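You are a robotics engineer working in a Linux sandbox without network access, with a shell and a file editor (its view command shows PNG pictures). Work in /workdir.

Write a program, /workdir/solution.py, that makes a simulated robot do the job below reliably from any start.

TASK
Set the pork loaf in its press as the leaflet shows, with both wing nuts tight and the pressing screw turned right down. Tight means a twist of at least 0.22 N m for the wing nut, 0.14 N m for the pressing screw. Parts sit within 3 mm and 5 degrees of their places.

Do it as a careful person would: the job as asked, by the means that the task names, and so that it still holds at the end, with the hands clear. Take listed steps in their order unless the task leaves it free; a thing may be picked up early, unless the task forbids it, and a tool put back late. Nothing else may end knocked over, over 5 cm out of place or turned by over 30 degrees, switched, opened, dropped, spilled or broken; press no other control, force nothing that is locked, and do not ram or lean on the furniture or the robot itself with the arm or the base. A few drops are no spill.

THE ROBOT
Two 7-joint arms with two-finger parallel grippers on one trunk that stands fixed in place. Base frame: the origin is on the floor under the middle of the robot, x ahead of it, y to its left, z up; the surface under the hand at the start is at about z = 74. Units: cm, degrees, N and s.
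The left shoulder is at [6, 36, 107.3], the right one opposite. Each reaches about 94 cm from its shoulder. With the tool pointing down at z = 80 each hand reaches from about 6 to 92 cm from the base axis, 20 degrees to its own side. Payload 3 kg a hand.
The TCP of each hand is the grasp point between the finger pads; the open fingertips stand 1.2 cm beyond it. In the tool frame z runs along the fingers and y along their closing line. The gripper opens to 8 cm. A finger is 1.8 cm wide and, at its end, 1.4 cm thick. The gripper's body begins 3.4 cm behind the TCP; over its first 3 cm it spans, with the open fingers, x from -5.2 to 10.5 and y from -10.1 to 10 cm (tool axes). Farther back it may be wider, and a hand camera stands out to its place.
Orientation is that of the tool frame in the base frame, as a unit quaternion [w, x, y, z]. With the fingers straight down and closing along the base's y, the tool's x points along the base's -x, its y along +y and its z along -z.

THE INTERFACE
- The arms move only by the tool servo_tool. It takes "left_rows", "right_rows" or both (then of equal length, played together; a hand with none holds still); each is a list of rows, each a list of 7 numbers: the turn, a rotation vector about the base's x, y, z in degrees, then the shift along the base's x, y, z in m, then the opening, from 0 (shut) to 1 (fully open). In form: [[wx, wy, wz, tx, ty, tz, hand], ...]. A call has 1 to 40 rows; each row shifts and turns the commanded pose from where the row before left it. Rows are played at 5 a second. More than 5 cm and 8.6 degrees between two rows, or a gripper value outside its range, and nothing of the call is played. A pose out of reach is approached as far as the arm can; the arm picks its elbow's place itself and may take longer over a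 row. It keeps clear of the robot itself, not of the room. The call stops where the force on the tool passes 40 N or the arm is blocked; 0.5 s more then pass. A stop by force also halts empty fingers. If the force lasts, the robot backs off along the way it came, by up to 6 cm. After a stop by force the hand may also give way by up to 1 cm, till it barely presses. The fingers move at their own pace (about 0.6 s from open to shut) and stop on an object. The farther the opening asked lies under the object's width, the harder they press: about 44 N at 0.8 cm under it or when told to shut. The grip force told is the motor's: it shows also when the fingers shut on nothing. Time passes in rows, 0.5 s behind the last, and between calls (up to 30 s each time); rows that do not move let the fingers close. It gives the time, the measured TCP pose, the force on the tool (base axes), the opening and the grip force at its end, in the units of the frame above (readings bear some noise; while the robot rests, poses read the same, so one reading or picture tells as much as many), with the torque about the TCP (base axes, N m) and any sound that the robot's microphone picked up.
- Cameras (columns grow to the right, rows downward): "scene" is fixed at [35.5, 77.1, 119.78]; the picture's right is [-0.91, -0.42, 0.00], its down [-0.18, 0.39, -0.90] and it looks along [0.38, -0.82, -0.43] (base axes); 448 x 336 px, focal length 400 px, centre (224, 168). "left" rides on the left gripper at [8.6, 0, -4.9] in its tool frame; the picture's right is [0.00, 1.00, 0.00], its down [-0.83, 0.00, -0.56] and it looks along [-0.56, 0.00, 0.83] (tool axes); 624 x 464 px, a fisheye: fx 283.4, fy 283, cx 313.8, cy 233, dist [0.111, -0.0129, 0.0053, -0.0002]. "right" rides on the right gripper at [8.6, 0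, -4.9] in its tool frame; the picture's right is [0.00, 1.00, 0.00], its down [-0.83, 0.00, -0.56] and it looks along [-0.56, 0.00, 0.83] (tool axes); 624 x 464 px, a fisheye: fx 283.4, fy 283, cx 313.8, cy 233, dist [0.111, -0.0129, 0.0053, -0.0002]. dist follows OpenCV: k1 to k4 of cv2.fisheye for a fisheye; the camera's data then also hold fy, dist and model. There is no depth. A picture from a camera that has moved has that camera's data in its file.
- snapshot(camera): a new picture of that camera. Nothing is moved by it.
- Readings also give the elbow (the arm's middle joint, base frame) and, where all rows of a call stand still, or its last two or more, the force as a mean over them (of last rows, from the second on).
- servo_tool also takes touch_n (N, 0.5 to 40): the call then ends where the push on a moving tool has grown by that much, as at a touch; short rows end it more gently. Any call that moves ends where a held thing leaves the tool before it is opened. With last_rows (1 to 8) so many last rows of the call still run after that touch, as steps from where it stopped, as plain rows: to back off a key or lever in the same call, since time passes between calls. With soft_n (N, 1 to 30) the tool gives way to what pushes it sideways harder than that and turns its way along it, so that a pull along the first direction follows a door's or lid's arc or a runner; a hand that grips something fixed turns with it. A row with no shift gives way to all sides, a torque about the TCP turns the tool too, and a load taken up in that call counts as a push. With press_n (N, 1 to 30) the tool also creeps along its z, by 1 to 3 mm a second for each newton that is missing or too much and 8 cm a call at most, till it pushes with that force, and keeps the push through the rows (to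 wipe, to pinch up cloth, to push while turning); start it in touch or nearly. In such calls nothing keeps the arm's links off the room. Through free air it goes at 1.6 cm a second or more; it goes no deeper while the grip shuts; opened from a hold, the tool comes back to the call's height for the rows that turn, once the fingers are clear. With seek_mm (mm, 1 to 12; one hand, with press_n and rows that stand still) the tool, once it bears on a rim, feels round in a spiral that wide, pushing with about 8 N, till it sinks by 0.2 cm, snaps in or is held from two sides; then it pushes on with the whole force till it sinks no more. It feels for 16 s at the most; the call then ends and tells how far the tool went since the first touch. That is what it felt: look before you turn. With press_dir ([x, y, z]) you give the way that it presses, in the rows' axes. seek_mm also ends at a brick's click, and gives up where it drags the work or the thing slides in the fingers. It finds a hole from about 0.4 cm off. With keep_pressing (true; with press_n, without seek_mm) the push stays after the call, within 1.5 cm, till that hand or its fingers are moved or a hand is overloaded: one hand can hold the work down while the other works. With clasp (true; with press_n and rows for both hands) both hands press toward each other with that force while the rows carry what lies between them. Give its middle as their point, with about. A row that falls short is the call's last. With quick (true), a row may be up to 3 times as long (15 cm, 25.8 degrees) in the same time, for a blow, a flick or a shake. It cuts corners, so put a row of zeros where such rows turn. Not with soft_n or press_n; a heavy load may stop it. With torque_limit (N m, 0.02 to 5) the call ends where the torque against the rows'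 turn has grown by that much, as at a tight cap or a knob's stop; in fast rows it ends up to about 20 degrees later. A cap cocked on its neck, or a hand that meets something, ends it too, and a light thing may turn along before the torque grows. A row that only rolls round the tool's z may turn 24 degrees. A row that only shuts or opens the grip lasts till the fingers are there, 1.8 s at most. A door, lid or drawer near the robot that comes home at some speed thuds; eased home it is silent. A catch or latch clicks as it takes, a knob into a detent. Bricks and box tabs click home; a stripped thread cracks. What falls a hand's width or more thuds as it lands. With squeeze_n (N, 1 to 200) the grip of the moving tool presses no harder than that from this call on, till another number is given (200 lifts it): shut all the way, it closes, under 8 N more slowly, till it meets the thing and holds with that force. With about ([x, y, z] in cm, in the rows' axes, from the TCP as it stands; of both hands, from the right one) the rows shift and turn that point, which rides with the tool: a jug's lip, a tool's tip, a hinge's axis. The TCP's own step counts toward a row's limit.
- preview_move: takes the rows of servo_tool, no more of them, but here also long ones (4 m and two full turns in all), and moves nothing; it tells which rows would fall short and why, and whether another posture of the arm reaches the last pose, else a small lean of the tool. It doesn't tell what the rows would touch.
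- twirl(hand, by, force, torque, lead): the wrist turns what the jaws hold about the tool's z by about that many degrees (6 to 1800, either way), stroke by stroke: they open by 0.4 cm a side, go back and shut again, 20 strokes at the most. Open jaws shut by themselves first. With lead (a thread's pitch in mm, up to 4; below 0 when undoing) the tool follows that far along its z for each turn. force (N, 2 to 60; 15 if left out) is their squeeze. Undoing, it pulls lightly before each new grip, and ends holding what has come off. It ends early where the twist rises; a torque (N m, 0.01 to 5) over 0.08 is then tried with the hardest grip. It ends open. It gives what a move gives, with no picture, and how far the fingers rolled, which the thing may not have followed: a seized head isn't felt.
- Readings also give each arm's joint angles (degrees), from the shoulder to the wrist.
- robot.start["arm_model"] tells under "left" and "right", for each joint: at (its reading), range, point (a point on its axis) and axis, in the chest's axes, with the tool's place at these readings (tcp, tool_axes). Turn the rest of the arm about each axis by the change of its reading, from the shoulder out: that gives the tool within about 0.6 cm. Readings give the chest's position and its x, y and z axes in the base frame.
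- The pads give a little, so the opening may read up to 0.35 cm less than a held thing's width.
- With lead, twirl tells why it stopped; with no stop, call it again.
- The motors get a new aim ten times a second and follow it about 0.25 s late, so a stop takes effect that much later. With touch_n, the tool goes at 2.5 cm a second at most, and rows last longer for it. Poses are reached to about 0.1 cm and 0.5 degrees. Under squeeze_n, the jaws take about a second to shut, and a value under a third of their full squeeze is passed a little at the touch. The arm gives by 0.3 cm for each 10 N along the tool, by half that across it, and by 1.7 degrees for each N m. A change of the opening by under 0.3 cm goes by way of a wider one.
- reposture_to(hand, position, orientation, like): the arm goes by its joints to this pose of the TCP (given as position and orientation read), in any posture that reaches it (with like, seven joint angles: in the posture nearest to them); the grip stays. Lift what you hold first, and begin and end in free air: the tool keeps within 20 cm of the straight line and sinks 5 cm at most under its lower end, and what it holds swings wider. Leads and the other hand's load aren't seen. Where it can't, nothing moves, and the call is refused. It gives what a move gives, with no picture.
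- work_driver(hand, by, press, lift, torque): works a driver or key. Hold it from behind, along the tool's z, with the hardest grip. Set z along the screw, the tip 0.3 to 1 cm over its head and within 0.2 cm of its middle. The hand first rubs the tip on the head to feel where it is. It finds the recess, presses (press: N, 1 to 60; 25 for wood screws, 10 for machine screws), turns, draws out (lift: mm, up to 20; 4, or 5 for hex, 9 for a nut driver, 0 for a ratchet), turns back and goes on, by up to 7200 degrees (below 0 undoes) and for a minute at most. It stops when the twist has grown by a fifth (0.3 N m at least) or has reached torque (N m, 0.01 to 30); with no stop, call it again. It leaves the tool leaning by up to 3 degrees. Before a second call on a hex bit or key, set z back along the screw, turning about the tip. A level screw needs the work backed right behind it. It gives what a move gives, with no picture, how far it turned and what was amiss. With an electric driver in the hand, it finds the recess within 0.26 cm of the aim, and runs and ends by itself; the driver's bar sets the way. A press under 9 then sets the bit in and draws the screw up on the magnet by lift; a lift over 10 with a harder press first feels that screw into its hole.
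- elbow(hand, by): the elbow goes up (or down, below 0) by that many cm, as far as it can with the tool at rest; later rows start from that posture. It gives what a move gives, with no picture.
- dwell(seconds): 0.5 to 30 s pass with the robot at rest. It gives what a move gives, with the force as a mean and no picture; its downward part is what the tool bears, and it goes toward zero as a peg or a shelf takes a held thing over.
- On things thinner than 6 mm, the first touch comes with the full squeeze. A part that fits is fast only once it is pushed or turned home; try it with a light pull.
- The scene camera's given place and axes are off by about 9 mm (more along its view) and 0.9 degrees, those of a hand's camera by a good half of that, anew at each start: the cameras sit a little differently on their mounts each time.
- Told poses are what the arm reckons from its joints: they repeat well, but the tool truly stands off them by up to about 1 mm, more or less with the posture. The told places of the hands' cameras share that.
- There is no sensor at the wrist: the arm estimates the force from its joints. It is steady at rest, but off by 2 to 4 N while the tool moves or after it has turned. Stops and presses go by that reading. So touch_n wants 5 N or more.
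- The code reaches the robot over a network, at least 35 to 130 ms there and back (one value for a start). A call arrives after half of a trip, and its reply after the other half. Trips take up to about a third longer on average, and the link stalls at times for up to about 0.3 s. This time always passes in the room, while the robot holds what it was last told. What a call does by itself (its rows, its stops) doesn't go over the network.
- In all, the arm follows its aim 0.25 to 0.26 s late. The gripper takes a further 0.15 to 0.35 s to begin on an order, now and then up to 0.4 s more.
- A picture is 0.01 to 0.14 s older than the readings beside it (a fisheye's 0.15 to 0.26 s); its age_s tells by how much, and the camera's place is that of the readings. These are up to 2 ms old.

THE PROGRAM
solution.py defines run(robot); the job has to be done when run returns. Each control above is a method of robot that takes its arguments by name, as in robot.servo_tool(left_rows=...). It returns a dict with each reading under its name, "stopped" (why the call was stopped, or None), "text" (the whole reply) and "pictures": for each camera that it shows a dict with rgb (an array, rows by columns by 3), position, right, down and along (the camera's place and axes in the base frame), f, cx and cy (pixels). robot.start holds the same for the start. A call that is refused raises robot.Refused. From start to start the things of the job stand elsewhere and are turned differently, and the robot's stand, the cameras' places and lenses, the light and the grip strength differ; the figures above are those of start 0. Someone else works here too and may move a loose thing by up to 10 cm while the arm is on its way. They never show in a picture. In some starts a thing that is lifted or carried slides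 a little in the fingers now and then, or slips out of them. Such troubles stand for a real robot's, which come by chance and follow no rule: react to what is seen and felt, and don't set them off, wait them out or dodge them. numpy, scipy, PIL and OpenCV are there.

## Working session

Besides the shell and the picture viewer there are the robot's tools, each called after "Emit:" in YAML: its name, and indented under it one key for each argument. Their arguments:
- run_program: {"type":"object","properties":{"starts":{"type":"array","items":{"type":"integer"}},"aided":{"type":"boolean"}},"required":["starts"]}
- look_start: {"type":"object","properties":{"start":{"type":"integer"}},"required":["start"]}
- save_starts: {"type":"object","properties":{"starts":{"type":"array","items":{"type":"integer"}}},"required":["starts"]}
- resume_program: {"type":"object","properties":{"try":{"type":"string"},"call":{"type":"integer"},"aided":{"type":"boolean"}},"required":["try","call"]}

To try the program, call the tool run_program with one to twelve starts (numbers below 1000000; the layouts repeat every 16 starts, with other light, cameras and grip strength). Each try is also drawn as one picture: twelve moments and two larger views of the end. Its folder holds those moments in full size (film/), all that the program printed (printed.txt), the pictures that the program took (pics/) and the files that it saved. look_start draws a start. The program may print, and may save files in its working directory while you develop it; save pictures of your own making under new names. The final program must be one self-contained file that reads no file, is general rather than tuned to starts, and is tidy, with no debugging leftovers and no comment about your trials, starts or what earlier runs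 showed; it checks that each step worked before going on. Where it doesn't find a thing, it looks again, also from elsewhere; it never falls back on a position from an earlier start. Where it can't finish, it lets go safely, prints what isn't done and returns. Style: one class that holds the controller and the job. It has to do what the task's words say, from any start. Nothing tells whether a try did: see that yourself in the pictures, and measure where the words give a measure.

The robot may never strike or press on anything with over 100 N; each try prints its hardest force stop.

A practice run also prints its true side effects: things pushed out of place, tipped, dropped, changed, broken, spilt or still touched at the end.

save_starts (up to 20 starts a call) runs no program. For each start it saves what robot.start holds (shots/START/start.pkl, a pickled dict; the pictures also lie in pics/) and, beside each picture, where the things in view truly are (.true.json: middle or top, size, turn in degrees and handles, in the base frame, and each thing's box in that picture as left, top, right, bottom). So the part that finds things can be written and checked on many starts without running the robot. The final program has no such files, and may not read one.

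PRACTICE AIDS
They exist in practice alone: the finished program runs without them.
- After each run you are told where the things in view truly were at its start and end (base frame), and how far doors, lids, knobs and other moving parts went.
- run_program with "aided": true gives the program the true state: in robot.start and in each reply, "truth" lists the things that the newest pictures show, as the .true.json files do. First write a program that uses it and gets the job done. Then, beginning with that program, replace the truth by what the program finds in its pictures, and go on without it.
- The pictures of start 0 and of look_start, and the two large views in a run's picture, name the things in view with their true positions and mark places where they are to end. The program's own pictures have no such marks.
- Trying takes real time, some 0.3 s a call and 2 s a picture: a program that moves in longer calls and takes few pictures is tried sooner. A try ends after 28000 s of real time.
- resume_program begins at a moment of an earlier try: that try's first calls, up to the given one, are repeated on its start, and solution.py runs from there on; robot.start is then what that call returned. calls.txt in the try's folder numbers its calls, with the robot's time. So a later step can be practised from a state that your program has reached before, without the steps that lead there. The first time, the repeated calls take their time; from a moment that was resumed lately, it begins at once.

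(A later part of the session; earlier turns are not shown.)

```bash
cd /workdir && for s in 19 20 22 23; do echo "#### $s"; grep -v "fit#" runs/025_start$s/log.txt | grep -B7 " tight " | sed 's/ [lr] p\[[^]]*\]//; s/F\[[^]]*\]//; s/^\[[^]]*\] *//' | cut -c1-100; done
```

```text
#### 19
STROKE 36/36 twist -0.15  left 0.04 J7 41 |  Tz0.05 w5.58 held w1.67
STROKE 48/48 twist 0.05  left 0.03 J7 -81 |  Tz-0.05 w5.58 held w1.56
STROKE 48/1 twist -0.20 STOP left 0.03 J7 -80 |  Tz0.15 w5.58 held w1.56
STROKE 6/5 twist 0.32  left 0.03 J7 -75 |  Tz-0.01 w5.58 held w1.60
STROKE 6/6 twist 0.35  left 0.02 J7 -70 |  Tz-0.05 w5.64 held w1.63
STROKE 6/6 twist 0.66  left 0.02 J7 -64 |  Tz-0.01 w5.58 held w1.67
STROKE 6/6 twist 0.58  left 0.02 J7 -58 |  Tz-0.21 w5.58 held w1.67
tight nut left 0.03
--
STROKE 33/33 twist -0.02  left 0.10 J7 41 |  Tz0.07 w5.58 held w1.67
STROKE 48/47 twist 0.23  left 0.08 J7 -82 |  Tz-0.18 w5.58 held w1.56
STROKE 6/6 twist 0.30  left 0.08 J7 -76 |  Tz0.08 w5.58 held w1.60
STROKE 6/6 twist 0.14  left 0.07 J7 -71 |  Tz0.16 w5.61 held w1.63
STROKE 48/4 twist 0.08 STOP left 0.07 J7 -66 |  Tz-0.03 w5.58 held w1.60
STROKE 6/5 twist 0.49  left 0.07 J7 -61 |  Tz0.02 w5.64 held w1.63
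STROKE 6/6 twist 0.40  left 0.07 J7 -56 |  Tz0.24 w5.58 held w1.67
tight nut left 0.02
--
STROKE 48/48 twist 0.00 STOP left 0.07 J7 10 |  Tz0.29 w6.60 held w1.33
STROKE 2/3 twist 0.04  left 0.07 J7 12 |  Tz-0.28 w6.56 held w1.33
STROKE 34/34 twist 0.02  left 0.06 J7 44 |  Tz-0.04 w6.63 held w1.33
STROKE 48/48 twist 0.02  left 0.04 J7 -79 |  Tz0.01 w6.63 held w1.33
STROKE 48/46 twist 0.04 STOP left 0.02 J7 -36 |  Tz-0.06 w6.63 held w1.33
STROKE 2/1 twist 0.95  left 0.02 J7 -34 |  Tz-0.01 w6.63 held w1.33
STROKE 2/2 twist 0.80  left 0.02 J7 -32 |  Tz-0.13 w6.63 held w1.39
tight screw left -0.01
#### 20
STROKE 36/36 twist -0.04  left 0.01 J7 38 |  Tz0.06 w5.61 held w1.71
STROKE 48/33 twist 0.00 STOP left 0.00 J7 -87 |  Tz-0.08 w5.61 held w1.61
STROKE 6/0 twist 0.25  left 0.00 J7 -81 |  Tz-0.10 w5.64 held w1.64
STROKE 6/0 twist 0.26  left 0.00 J7 -76 |  Tz0.12 w5.55 held w1.67
STROKE 6/0 twist 0.30  left 0.00 J7 -70 |  Tz0.04 w5.58 held w1.67
STROKE 6/0 twist 0.55  left 0.00 J7 -65 |  Tz-0.10 w5.58 held w1.71
STROKE 6/0 twist 0.50  left 0.00 J7 -59 |  Tz-0.08 w5.61 held w1.71
tight nut left 0.01
--
STROKE 48/0 twist -0.03 STOP left 0.00 J7 -59 |  Tz0.15 w5.61 held w1.61
STROKE 6/0 twist 0.23  left 0.00 J7 -64 |  Tz-0.01 w5.61 held w1.61
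STROKE 6/0 twist 0.06  left 0.00 J7 -70 |  Tz0.16 w5.64 held w1.64
STROKE 48/0 twist 0.13 STOP left 0.00 J7 -77 |  Tz-0.07 w5.64 held w1.64
STROKE 6/0 twist 0.35  left 0.00 J7 -82 |  Tz0.03 w5.58 held w1.67
STROKE 6/0 twist 0.61  left 0.00 J7 -88 |  Tz-0.08 w5.61 held w1.71
STROKE 6/0 twist 0.51  left 0.00 J7 -93 |  Tz-0.07 w5.61 held w1.71
tight nut left 0.01
#### 22
STROKE 39/34 twist 0.03 STOP left 0.01 J7 39 |  Tz0.41 w5.61 held w1.61
STROKE 6/6 twist 0.05  left 0.00 J7 44 |  Tz0.05 w5.61 held w1.61
STROKE 48/14 twist 0.20  left 0.00 J7 -80 |  Tz-0.13 w5.61 held w1.61
STROKE 6/0 twist 0.09  left 0.00 J7 -74 |  Tz0.32 w5.66 held w1.66
STROKE 48/0 twist 0.18 STOP left 0.00 J7 -62 |  Tz-0.19 w5.59 held w1.68
STROKE 6/0 twist 0.55  left 0.00 J7 -56 |  Tz0.05 w5.61 held w1.70
STROKE 6/0 twist 0.60  left 0.00 J7 -51 |  Tz0.06 w5.61 held w1.73
tight nut left -0.02
--
STROKE 48/48 twist 0.00  left 0.05 J7 -40 |  Tz0.05 w5.61 held w1.61
STROKE 48/37 twist 0.01 STOP left 0.04 J7 -5 |  Tz0.11 w5.61 held w1.61
STROKE 6/6 twist 0.16  left 0.03 J7 0 |  Tz0.14 w5.61 held w1.61
STROKE 47/15 twist 0.05 STOP left 0.03 J7 14 |  Tz0.14 w5.57 held w1.66
STROKE 6/6 twist 0.35  left 0.03 J7 20 |  Tz-0.01 w5.59 held w1.68
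STROKE 6/5 twist 0.46  left 0.02 J7 26 |  Tz0.01 w5.59 held w1.70
STROKE 6/5 twist 0.40  left 0.02 J7 31 |  Tz0.07 w5.61 held w1.73
tight nut left 0.04
--
STROKE 48/48 twist 0.00  left 0.01 J7 11 |  Tz0.29 w6.62 held w1.33
STROKE 37/30 twist -0.03 STOP left 0.00 J7 41 |  Tz0.17 w6.65 held w1.33
STROKE 2/0 twist 0.21  left 0.00 J7 43 |  Tz-0.04 w6.65 held w1.33
STROKE 2/0 twist 0.11  left 0.00 J7 46 |  Tz0.17 w6.62 held w1.33
STROKE 48/0 twist 0.11 STOP left 0.00 J7 -114 |  Tz0.08 w6.58 held w1.36
STROKE 2/0 twist 0.65  left 0.00 J7 -112 |  Tz-0.02 w6.58 held w1.38
STROKE 2/0 twist 0.61  left 0.00 J7 -110 |  Tz0.03 w6.62 held w1.45
tight screw left -0.01
#### 23
STROKE 6/0 twist 0.02  left 0.00 J7 -108 |  Tz0.03 w5.57 held w1.68
STROKE 48/0 twist -0.31 STOP left 0.00 J7 -84 |  Tz0.07 w5.59 held w1.61
STROKE 6/0 twist 0.34  left 0.00 J7 -78 |  Tz0.04 w5.59 held w1.61
STROKE 6/0 twist 0.18  left 0.00 J7 -73 |  Tz-0.05 w5.64 held w1.63
STROKE 6/0 twist 0.32  left 0.00 J7 -67 |  Tz0.11 w5.57 held w1.66
STROKE 6/0 twist 0.57  left 0.00 J7 -61 |  Tz-0.08 w5.57 held w1.68
STROKE 6/0 twist 0.52  left 0.00 J7 -56 |  Tz-0.09 w5.57 held w1.68
tight nut left -0.01
--
STROKE 36/0 twist 0.04  left 0.00 J7 42 |  Tz0.10 w5.59 held w1.68
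STROKE 48/0 twist -0.07 STOP left 0.00 J7 -82 |  Tz-0.08 w5.59 held w1.61
STROKE 6/0 twist 0.38  left 0.00 J7 -76 |  Tz-0.01 w5.62 held w1.63
STROKE 6/0 twist 0.12  left 0.00 J7 -71 |  Tz0.02 w5.54 held w1.66
STROKE 48/0 twist 0.17 STOP left 0.00 J7 -71 |  Tz0.09 w5.62 held w1.63
STROKE 6/0 twist 0.67  left 0.00 J7 -65 |  Tz-0.15 w5.57 held w1.66
STROKE 6/0 twist 0.57  left 0.00 J7 -60 |  Tz-0.08 w5.57 held w1.68
tight nut left 0.00
--
STROKE 37/0 twist -0.03  left 0.00 J7 43 |  Tz0.05 w6.60 held w1.32
STROKE 48/0 twist -0.02  left 0.00 J7 -80 |  Tz-0.01 w6.65 held w1.32
STROKE 48/0 twist -0.10 STOP left 0.00 J7 -44 |  Tz-0.06 w6.58 held w1.32
STROKE 2/0 twist 0.13  left 0.00 J7 -42 |  Tz0.08 w6.60 held w1.32
STROKE 48/0 twist 0.01 STOP left 0.00 J7 -38 |  Tz0.00 w6.65 held w1.32
STROKE 2/0 twist 0.81  left 0.00 J7 -35 |  Tz0.07 w6.62 held w1.34
STROKE 2/0 twist 1.07  left 0.00 J7 -33 |  Tz-0.12 w6.58 held w1.42
tight screw left -0.06
```

```bash
cd /workdir && for s in 19 20 22; do echo "#### $s"; grep -B6 -A1 "^trouble" runs/025_start$s/log.txt | grep -v "hold screw\|cannot be put" | cut -c1-420 | head -60; done; grep "survey v0" runs/025_start19/log.txt runs/025_start20/log.txt
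```

```text
#### 19
      fit#67 v43 nut 0.27 d[-0.13 -0.03  0.06] r[ 0.3 -0.2  9.1]
      fit#68 v43 nut 0.21 d[-0.16 -0.06  0.1 ] r[  0.2  -0.4 -14. ]
[259 t497]  tight nut left 0.03
[259 t497] == stage 10 install nut
[259 t497]  pick nut right cost 0.5 lean 0 grip [0.   0.   1.85] 4.15 skew 0 final True
      fit#69 v44 nut 0.04 d[-0.34  0.07  0.03] r[-0.  -0.  -0.2]
trouble: things near the nut are not where they were
[284 t533]    elbow right [-7.0, -35.0, -25.7] [-15.9, -33.1, -17.3]
#### 20
      fit#2 v14 screw 0.78 d[ 0.19 -0.13 -0.08] r[ 0.2 -1.6  0.6]
[28 t76]    play {'touch_n': 10.0} l p[69.36 17.24 77.96] F[-0.1  0.8  0.3] Tz-0.10 w8.00  
[30 t81]    play {'touch_n': 7.0} l p[69.37 17.15 76.43] F[ 0.3 -0.3 -0.1] Tz0.09 w8.00 stopped in row 13 (left hand): the force on the tool changed by as much as was asked; the commanded pose now l 
[32 t83]    shut l p[69.36 17.14 76.56] F[-1.7 -2.7 -0.8] Tz-0.20 w7.10 G35
      fit#3 v15 foot 0.27 d[ 0.04 -0.53 -0.06] r[0.3 0.2 2.7]
      fit#4 v15 nut 0.71 d[ 0.01 -0.05 -0.03] r[-1.1 -0.6 -0.1]
trouble: things near the foot are not where they were
[49 t113]    elbow left [-27.6, 14.2, 27.3] [-27.6, 14.2, 27.3]
--
[72 t141] survey v16 7s table 73.96 boa[ 72.8 -13.4  74.6] boa[69.4 45.7 74.6] lea[101.7  18.5  87.2] foo[62.8 15.3 82. ] bar[ 57.9 -29.1  75.2]T28 loa[71.2 51.6 78.7] tub[76.4 35.8 80.8] tub[64.4 34.6 80.8] nut[ 67.3 -24.9  75.9] nut[59.3  7.7 75.1] scr[72.8  2.7 78.1] plu[58.5 36.1 76.3] mou[80.3 47.4 79.3] rac[ 73.5 -12.8  76.1]
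[72 t141] == stage 2 install mould
[72 t141]  pick mould left cost 0.0 lean 0 grip [0.  0.  7.3] 5.76 skew 0 final True
      fit#5 v30 mould 0.84 d[-0.06  0.07  0.15] r[ 0.  -0.1  0.5]
      fit#6 v30 loaf 0.06 d[-0.03 -0.32  0.04] r[ 0.3  1.  -0.1]
      fit#7 v30 tube 0.95 d[-0.09 -0.04 -0.05] r[-0. -0. -0.]
trouble: things near the mould are not where they were
[91 t179]    elbow left [-17.1, 9.0, 28.8] [-17.1, 9.0, 28.8]
--
      fit#46 v65 nut 0.67 d[ 0.13 -0.14  0.05] r[-0.9 -0.5  0.7]
[191 t383]    play {'touch_n': 7.0} l p[ 57.19 -27.31  76.23] F[ 0.1  0.2 -0.6] Tz-0.09 w4.46  
[192 t384]    shut l p[ 57.21 -27.3   76.24] F[ 0.8 -0.5 -1.4] Tz-0.11 w2.85 G35
[193 t386]    play {} l p[ 57.28 -27.33  79.93] F[ 1.3 -0.4 -1.4] Tz0.01 w0.00 stopped in row 7 (left hand): the held thing left the tool; the commanded pose is now the measured one 
[193 t386]    MISS left goal [ 57.21 -27.3   80.24] is [ 57.28 -27.33  79.93] turn [0. 0. 0.] J [48.4, 77.6, 13.0, 40.8, -33.1, 58.4, -10.8] -> [47.6, 72.1, 13.4, 45.8, -32.8, 59.2, -10.7] elbow [26.51, 10.69, 109.4] model twist -15
[193 t386]    TEXT t: 386.2 | left joints allow a turn about the tool's z of: [200.0, -140.0] | stopped in row 7 (left hand): the held thing left the tool; the commanded pose is now the measured one
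trouble: the arm was stopped: stopped in row 7 (left hand): the held thing left the tool; the commanded pose is now the measured one
[216 t422]    elbow right [2.9, -38.1, -35.1] [-11.5, -33.7, -21.6]
--
      fit#110 v103 foot 0.82 d[-0.01  0.02  0.01] r[0.  0.2 0.2]
[634 t1180]    aim [62.95 15.31 86.87] n 260  hold [-0.17 -0.02  5.1 ] part [ 0.   -0.03  2.31] lean 0.3
[636 t1185]    play {'touch_n': 8.0} l p[63.08 15.04 92.26] F[0.2 0.4 0.5] Tz0.04 w5.15 stopped in row 12 (left hand): the force on the tool changed by as much as was asked; the commanded pose now l 
[637 t1202]    play {'press_n': 9, 'seek_mm': 4, 'press_dir': [0, 0, -1]} l p[63.07 15.39 92.09] F[ 3.9 -1.4  6. ] Tz-0.07 w5.15  
[638 t1204]    MISS left goal [63.07 15.39 94.37] is [62.78 15.53 93.02] turn [ 0.4   0.44 -0.4 ] J [10.4, 21.7, 10.7, 112.5, -9.3, 48.4, -37.5] -> [10.2, 20.5, 10.9, 112.6, -9.1, 49.9, -38.1] elbow [24.1, 31.11, 134.11] model twist -41
[638 t1204]    TEXT t: 1203.5 | left joints allow a turn about the tool's z of: [200.0, -200.0]
trouble: the left arm did not get where it was sent
not done: put the screw in place; tighten the screw; move the hands clear
#### 22
[0 t0] == stage 1 slide_foot
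[20 t25]    elbow right [-4.2, -35.8, -28.5] [-9.6, -34.4, -23.3]
[23 t29] survey v0 42s table 73.91 boa[ 71.1 -21.   74.5] boa[71.1 37.2 74.5] foo[80.   8.9 81.9] bar[ 60.8 -39.8  74.5] loa[76.  39.7 78.6] tub[77.1 26.6 80.7] tub[65.1 26.6 80.7] nut[ 55.  -29.1  75.1] nut[ 62.6 -15.2  75.9] scr[64.  -0.  76.9] plu[83.  28.6 76.2] mou[56.6 25.7 79. ]T12 rac[ 71.8 -20.4  76. ]
trouble: not found: leaflet
[46 t92]    elbow right [5.0, -39.1, -36.8] [-28.8, -31.7, -4.6]
runs/025_start19/log.txt:[23 t28] survey v0 37s table 74.00 boa[ 70.4 -34.   74.6] boa[71.5 28.7 74.6] lea[98.1 -4.8 87.3] foo[63.6 -1.3 82. ] bar[ 55.4 -33.9  75.2]T6 loa[82.8 40.5 78.7] tub[78.2 18.6 80.8] tub[66.2 17.9 80.8] nut[ 69.6 -34.2  76. ] nut[ 68.1 -47.8  76. ] scr[ 54.8 -19.9  77. ] plu[62.4 33.5 76.3] mou[79.9 26.3 79.3] rac[ 71.  -33.2  76.1]
runs/025_start20/log.txt:[23 t30] survey v0 37s table 73.96 boa[ 72.8 -13.4  74.6] boa[69.4 45.7 74.6] lea[101.5  18.6  87.2] foo[69.3 17.2 82. ] bar[ 57.9 -29.   75.2]T28 loa[71.2 51.7 78.7] tub[76.4 35.8 80.8] tub[64.4 34.6 80.8] nut[ 67.3 -24.9  75.9] nut[59.3  7.7 75.1] scr[72.9  2.7 78.1] plu[58.6 36.1 76.3] mou[80.3 47.4 79.3] rac[ 73.5 -12.8  76.1]
```

```bash
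cd /workdir && grep "survey v" runs/025_start19/log.txt runs/025_start20/log.txt | cut -c1-460 | sed 's/boa[^]]*\]//g; s/lea[^]]*\]//'; grep -A12 "== stage 7" runs/025_start20/log.txt | cut -c1-200
```

```text
runs/025_start19/log.txt:[23 t28] survey v0 37s table 74.00    foo[63.6 -1.3 82. ] bar[ 55.4 -33.9  75.2]T6 loa[82.8 40.5 78.7] tub[78.2 18.6 80.8] tub[66.2 17.9 80.8] nut[ 69.6 -34.2  76. ] nut[ 68.1 -47.8  76. ] scr[ 54.8 -19.9  77. ] plu[62.4 33.5 76.3] mou[79.9 26.3 79.3] rac[ 71.  -33.2  76.1]
runs/025_start19/log.txt:[287 t537] survey v45 16s table 74.00    foo[63.7 -1.3 82. ] nut[ 70.3 -27.9  76. ] scr[ 54.8 -19.9  77. ] peg[66.2 17.8 76.3] peg[78.2 18.6 76.3] rac[ 71.  -33.2  76.1]
runs/025_start20/log.txt:[23 t30] survey v0 37s table 73.96    foo[69.3 17.2 82. ] bar[ 57.9 -29.   75.2]T28 loa[71.2 51.7 78.7] tub[76.4 35.8 80.8] tub[64.4 34.6 80.8] nut[ 67.3 -24.9  75.9] nut[59.3  7.7 75.1] scr[72.9  2.7 78.1] plu[58.6 36.1 76.3] mou[80.3 47.4 79.3] rac[ 73.5 -12.8  76.1]
runs/025_start20/log.txt:[72 t141] survey v16 7s table 73.96    foo[62.8 15.3 82. ] bar[ 57.9 -29.1  75.2]T28 loa[71.2 51.6 78.7] tub[76.4 35.8 80.8] tub[64.4 34.6 80.8] nut[ 67.3 -24.9  75.9] nut[59.3  7.7 75.1] scr[72.8  2.7 78.1] plu[58.5 36.1 76.3] mou[80.3 47.4 79.3] rac[ 73.5 -12.8  76.1]
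runs/025_start20/log.txt:[104 t197] survey v31 15s table 73.96    foo[62.8 15.3 82. ] bar[ 57.9 -29.1  75.2]T28 loa[75.  57.7 78.7] tub[76.4 35.8 80.8] tub[64.4 34.6 80.8] nut[ 67.3 -24.9  75.9] nut[59.4  7.7 75.1] scr[72.9  2.7 78.1] plu[58.6 36.1 76.3] mou[80.2 47.3 79.3] rac[ 73.5 -12.8  76.1]
runs/025_start20/log.txt:[219 t426] survey v66 3s table 73.96    foo[62.8 15.3 82. ] bar[ 58.  -29.1  75.2]T29 nut[ 67.3 -24.9  75.9] nut[59.4  7.7 75.1] scr[72.9  2.7 78.1] peg[76.3 35.8 76.3] peg[64.4 34.6 76.3] rac[ 73.5 -12.8  76.1]
[187 t369] == stage 7 install bar
[187 t369]  pick bar left cost 8.3 lean 17 grip [-2.   0.   1.4] 2.8 skew 11 final False
      fit#45 v65 bar 0.87 d[ 0.08 -0.09  0.08] r[ 0.2  1.  -0.1]
      fit#46 v65 nut 0.67 d[ 0.13 -0.14  0.05] r[-0.9 -0.5  0.7]
[191 t383]    play {'touch_n': 7.0} l p[ 57.19 -27.31  76.23] F[ 0.1  0.2 -0.6] Tz-0.09 w4.46  
[192 t384]    shut l p[ 57.21 -27.3   76.24] F[ 0.8 -0.5 -1.4] Tz-0.11 w2.85 G35
[193 t386]    play {} l p[ 57.28 -27.33  79.93] F[ 1.3 -0.4 -1.4] Tz0.01 w0.00 stopped in row 7 (left hand): the held thing left the tool; the commanded pose is now the measured one 
[193 t386]    MISS left goal [ 57.21 -27.3   80.24] is [ 57.28 -27.33  79.93] turn [0. 0. 0.] J [48.4, 77.6, 13.0, 40.8, -33.1, 58.4, -10.8] -> [47.6, 72.1, 13.4, 45.8, -32.8, 59.2, -10.7] elbow [26.5
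[193 t386]    TEXT t: 386.2 | left joints allow a turn about the tool's z of: [200.0, -140.0] | stopped in row 7 (left hand): the held thing left the tool; the commanded pose is now the measured one
trouble: the arm was stopped: stopped in row 7 (left hand): the held thing left the tool; the commanded pose is now the measured one
[216 t422]    elbow right [2.9, -38.1, -35.1] [-11.5, -33.7, -21.6]
[219 t426] survey v66 3s table 73.96 boa[ 72.8 -13.4  74.6] boa[69.4 45.7 74.6] lea[101.5  18.6  87.2] foo[62.8 15.3 82. ] bar[ 58.  -29.1  75.2]T29 nut[ 67.3 -24.9  75.9] nut[59.4  7.7 75.1] scr[72.9
[219 t426]  pick bar left cost 9.6 lean 18 grip [-2.   0.   1.4] 2.8 skew 11 final False
```

```bash
cd /workdir && for s in 19 20 22 23; do grep -E " pick | picked|shut " runs/025_start$s/log.txt | awk '/ pick /{n=$4} /shut/{a=$0} /picked/{sub(/.*F\[/,"",a); sub(/\].*/,"",a); b=$0; sub(/.*F\[/,"",b); sub(/\].*/,"",b); split(a,x," "); split(b,y," "); printf "%s %.1f; ", n, y[3]-x[3]}'; echo; done; cat src/40_arms.py
```

```text
mould -6.1; loaf -2.1; plunger -3.6; tube -1.1; tube -3.5; bar -1.5; nut -1.5; nut -0.1; screw -1.4; 
mould -4.1; loaf -1.8; plunger -1.2; tube -1.8; tube -0.3; bar -1.4; bar -2.1; nut -1.8; nut -1.0; screw -0.4; 
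mould -4.7; loaf -5.9; plunger -4.6; tube -2.5; tube -0.6; bar -2.5; nut -1.0; nut -0.9; screw -0.4; 
mould -4.9; mould -3.4; loaf -6.6; plunger -2.9; tube -0.8; tube -1.6; bar -2.2; nut -1.2; nut -1.7; screw -1.6; 


# ---------------------------------------------------------------- what the arms can reach

def tool_pose(position, yaw=0.0, pitch=0.0):
    """A pose of the tool; with no yaw and pitch its fingers point down and close along y."""
    return pose(position, about_z(yaw) @ about_y(pitch) @ DOWN)


def lean_of(tools):
    return np.degrees(np.arccos(np.clip(-tools[..., 2, 2], -1, 1)))


def posture(hand, tools):
    """The arm's posture, elbow up, at tool poses; usable tells whether it can take them."""
    point, z = tools[..., :3, 3], tools[..., :3, 2]
    shoulder = SHOULDER * [1, SIDE[hand], 1]
    forearm = unit(point - 20.7 * z - shoulder) - [0, 0, 0.5]
    for _ in range(3):
        inward = unit(z * (forearm * z).sum(-1, keepdims=True) - forearm)
        wrist = point - 20.7 * z + 8.8 * inward
        reach = np.linalg.norm(wrist - shoulder, axis=-1, keepdims=True)
        out = (wrist - shoulder) / reach
        up = unit([0, 0, 1] - out * out[..., 2:])
        bend = np.arccos(np.clip((reach ** 2 + 39.3 ** 2 - 32.7 ** 2) / (2 * reach * 39.3), -1, 1))
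        elbow = wrist - 39.3 * (out * np.cos(bend) - up * np.sin(bend))
        forearm = out * np.cos(bend + 0.21) - up * np.sin(bend + 0.21)
    hinge = np.cross(z, inward)
    twist = np.arctan2((tools[..., :3, 0] * hinge).sum(-1), (tools[..., :3, 0] * inward).sum(-1))
    twist = wrapped(45 - SIDE[hand] * np.degrees(twist)) - 45
    upright = (hinge * np.cross(up, out)).sum(-1)
    usable = ((reach[..., 0] < REACH) & (reach[..., 0] > 30) & (abs(twist + 45) < 154)
              & ((forearm * z).sum(-1) < 0.97) & (upright > 0.3) & (lean_of(tools) < 66))
    return Record(wrist=wrist, elbow=elbow, hinge=hinge, twist=twist, reach=reach[..., 0],
                  usable=usable, outward=out)


def route(hand, start, goal):
    """Tool poses from start to goal on a straight line, with the wrist turning the way it can."""
    ends = np.array([start, goal])
    leans = np.array([turn_of(swing([0, 0, -1], tool[:3, 2])) for tool in ends])
    yaws = heading((spin(-leans) @ ends[:, :3, :3] @ DOWN)[..., 0])
    bearings = heading(ends[:, :3, 3] - SHOULDER * [1, SIDE[hand], 1])
    expected = np.diff(SIDE[hand] * posture(hand, ends).twist + bearings)[0]
    turn = expected + wrapped(yaws[1] - yaws[0] - expected)
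    shares = np.linspace(0, 1, 41)[:, None]
    tools = np.tile(np.eye(4), (len(shares), 1, 1))
    tools[:, :3, :3] = (spin(leans[0] + shares * (leans[1] - leans[0]))
                        @ spin((yaws[0] + shares * turn) * [0, 0, 1]) @ DOWN)
    tools[:, :3, 3] = start[:3, 3] + shares * (goal[:3, 3] - start[:3, 3])
    return tools


def arched(tools, lack):
    """A path raised where it lacks height and lowered where it need not be high, without dips."""
    shifts = np.linalg.norm(np.diff(tools[:, :2, 3], axis=0), axis=1)
    turns = np.linalg.norm(np.diff(tools[:, :3, :2], axis=0), axis=1).max(1)
    way = np.r_[0, np.cumsum(shifts + 12 * turns)]
    needed = np.maximum(tools[:, 2, 3] + lack, tools[[0, -1], 2, 3].min())
    needed[[0, -1]] = np.maximum(needed[[0, -1]], tools[[0, -1], 2, 3])
    heights = (needed - 1.2 * (abs(way[:, None] - way) - 2).clip(0)).max(1)
    heights = np.minimum(np.maximum.accumulate(heights), np.maximum.accumulate(heights[::-1])[::-1])
    tops, shares = raised(tools, heights - tools[:, 2, 3]), np.linspace(0, 1, 8)[1:-1]
    up, down = (raised([tools[end]] * 6, shares * (heights[end] - tools[end, 2, 3])) for end in (0, -1))
    return np.concatenate([up, tops, down[::-1]])


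def within_reach(hand, tools):
    """The poses drawn toward the shoulder where they are too far from it."""
    arm, tools = posture(hand, tools), tools.copy()
    tools[..., :2, 3] -= arm.outward[..., :2] * np.maximum(arm.reach - REACH, 0)[..., None]
    return tools


def steps_along(tools, stride, turn=8.0):
    """Turns and shifts that follow a path at an even pace, starting and ending gently."""
    rotations = Rotation.from_matrix(tools[:, :3, :3])
    turns = np.degrees((rotations[1:] * rotations[:-1].inv()).magnitude())
    lengths = np.linalg.norm(np.diff(tools[:, :3, 3], axis=0), axis=1)
    progress = np.r_[0, np.cumsum(np.maximum(lengths / stride, turns / turn) + 1e-6)]
    paces = np.ones(int(progress[-1]) + 1)
    if len(paces) > 2:
        paces = np.r_[0.5, paces[1:], 0.5]
    marks = np.r_[0, np.cumsum(paces)] / paces.sum() * progress[-1]
    marks[-1] = progress[-1]
    rotations = Slerp(progress, rotations)(marks)
    places = np.column_stack([np.interp(marks, progress, axis) for axis in tools[:, :3, 3].T])
    return np.hstack([(rotations[1:] * rotations[:-1].inv()).as_rotvec(degrees=True),
                      np.diff(places, axis=0) / 100])


# ---------------------------------------------------------------- room for the hand

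def skin(solids, pitch):
    """Points all over the surface of convex solids."""
    body, points = shape(solids, spacing=pitch), []
    for corners, planes in zip(solids, body.planes):
        spans = [np.linspace(low, high, int((high - low) / pitch) + 2)
                 for low, high in zip(corners.min(0), corners.max(0))]
        cloud = np.array(np.meshgrid(*spans)).reshape(3, -1).T
        gaps = (cloud @ planes[:, :3].T + planes[:, 3]).max(1)
        points.append(cloud[(gaps < 0.01) & (gaps > -0.6 * pitch)])
    return np.vstack([body.corners, body.points, *points]).astype(np.float32)


@functools.cache
def palm_points():
    """The gripper without its fingers: body, wrist, counterweight, camera and its strut."""
    wrist = np.vstack([cylinder(4.5, -15.5, -10.5, count=16), box(2.3, (0, 9.2), (-13.5, -10.5))])
    strut = np.vstack([box((2, 2.1), 0.6, (-9.8, -8.3)), box((8, 8.1), 0.6, (-7.2, -5.8))])
    return skin([box(2.2, 10.2, (-11, -3.35)), cylinder(3.3, -10.5, -8.3, count=12), wrist, strut,
                 box((-5.3, -2.2), 1.7, (-8.2, -4.0)), box((7.6, 11), 1.5, (-7, -3.1))], 0.7)


@functools.cache
def finger_points(opening):
    upper = np.vstack([box(1, (0.2, 1.6), (-1.1, -1)), box(1.05, (0.9, 2.7), (-3.4, -2.4))])
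    finger = skin([box(0.9, (0, 1.42), (-1, FINGERTIP)), upper], 0.45) + [0, opening / 2, 0]
    return np.vstack([finger, finger * [1, -1, 1]]).astype(np.float32)


def height_map(bodies, table, pitch):
    """The height of what stands on the table, given as pairs of a shape and its pose."""
    places = grid(pitch)
    heights = np.full(places.shape[:2], table, np.float32)
    for body, frame in bodies:
        for corners, planes in zip(body.solids, body.planes):
            x, y = cells_of(carried(frame, corners), pitch)
            window = np.s_[x.min():x.max() + 1, y.min():y.max() + 1]
            planes = planes @ inverse(frame)
            rising = planes[:, 2] >= 0
            slopes = np.where(rising, 1, -1) * np.maximum(abs(planes[:, 2]), 1e-6)
            levels = -(places[window] @ planes[:, :2].T + planes[:, 3]) / slopes
            top = levels[..., rising].min(-1)
            solid = top >= levels[..., ~rising].max(-1)
            heights[window] = np.maximum(heights[window], np.where(solid, top, table))
    return heights


def obstacles(bodies, table, sides):
    """Height maps, widened by each of MARGINS and for the arm; beside the table all is wall."""
    heights, across = height_map(bodies, table, 0.2), grid(0.2)[0, :, 1]
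    heights[:, (across < sides[0]) | (across > sides[1])] = table + 27
    widened = [cv2.dilate(heights, cv2.getStructuringElement(
        cv2.MORPH_ELLIPSE, (2 * round(margin / 0.2) + 1,) * 2)) for margin in MARGINS]
    radii = np.hypot(*np.mgrid[-6:7, -6:7])
    arm = ndimage.grey_dilation(ndimage.maximum_filter(heights, 5)[::5, ::5], footprint=radii <= 6,
                                structure=np.sqrt(np.maximum(36 - radii ** 2, 0)))
    return Record(widened=widened, arm=arm)


def headroom(heights, tools, points):
    """How far points that ride with the tool stay above a height map, for each tool pose."""
    placed = points @ tools[:, :3, :3].transpose(0, 2, 1).astype(np.float32)
    placed += tools[:, None, :3, 3]
    return (placed[..., 2] - heights[cells_of(placed, 0.2)]).min(1)


def arm_headroom(maps, hand, tools):
    arm = posture(hand, tools)
    head = tools[:, :3, 3] - 20.7 * tools[:, :3, 2]
    balls = [head + share * (arm.wrist - head) for share in (0, 0.5)]
    balls += [arm.wrist + offset * arm.hinge for offset in (3.5, 7)]
    balls += [arm.wrist + share * (arm.elbow - arm.wrist) for share in np.arange(0, 0.8, 0.08)]
    balls = np.array(balls)
    return (balls[..., 2] - maps.arm[cells_of(balls, 1.0)]).min(0)


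def crowding(maps, hand, tools, opening):
    """A cost for how near the hand comes to things at each pose; infinite where it would touch."""
    costs = np.where(posture(hand, tools).usable, 0.0, np.inf)
    costs[arm_headroom(maps, hand, tools) < 0.3] = np.inf
    for points, gap, prices in ((finger_points(round(opening, 1)), 0.08, (np.inf, 1, 0.5, 0, 0)),
                                (palm_points(), 0.25, (np.inf, np.inf, 3, 1.2, 0.4))):
        doubtful = np.flatnonzero(np.isfinite(costs))
        for heights, price in list(zip(maps.widened, prices))[::-1]:
            if price and len(doubtful):
                doubtful = doubtful[headroom(heights, tools[doubtful], points) < gap]
                costs[doubtful] += price
    return costs


def strain(hand, tools):
    """A cost for leaning the tool, stretching the arm and twisting the wrist far."""
    arm = posture(hand, tools)
    return ((lean_of(tools) / 22) ** 2 + 1.5 * ramp(arm.reach, REACH - 3, REACH)
            + 0.2 * ((arm.twist + 45) / 150) ** 2)
```

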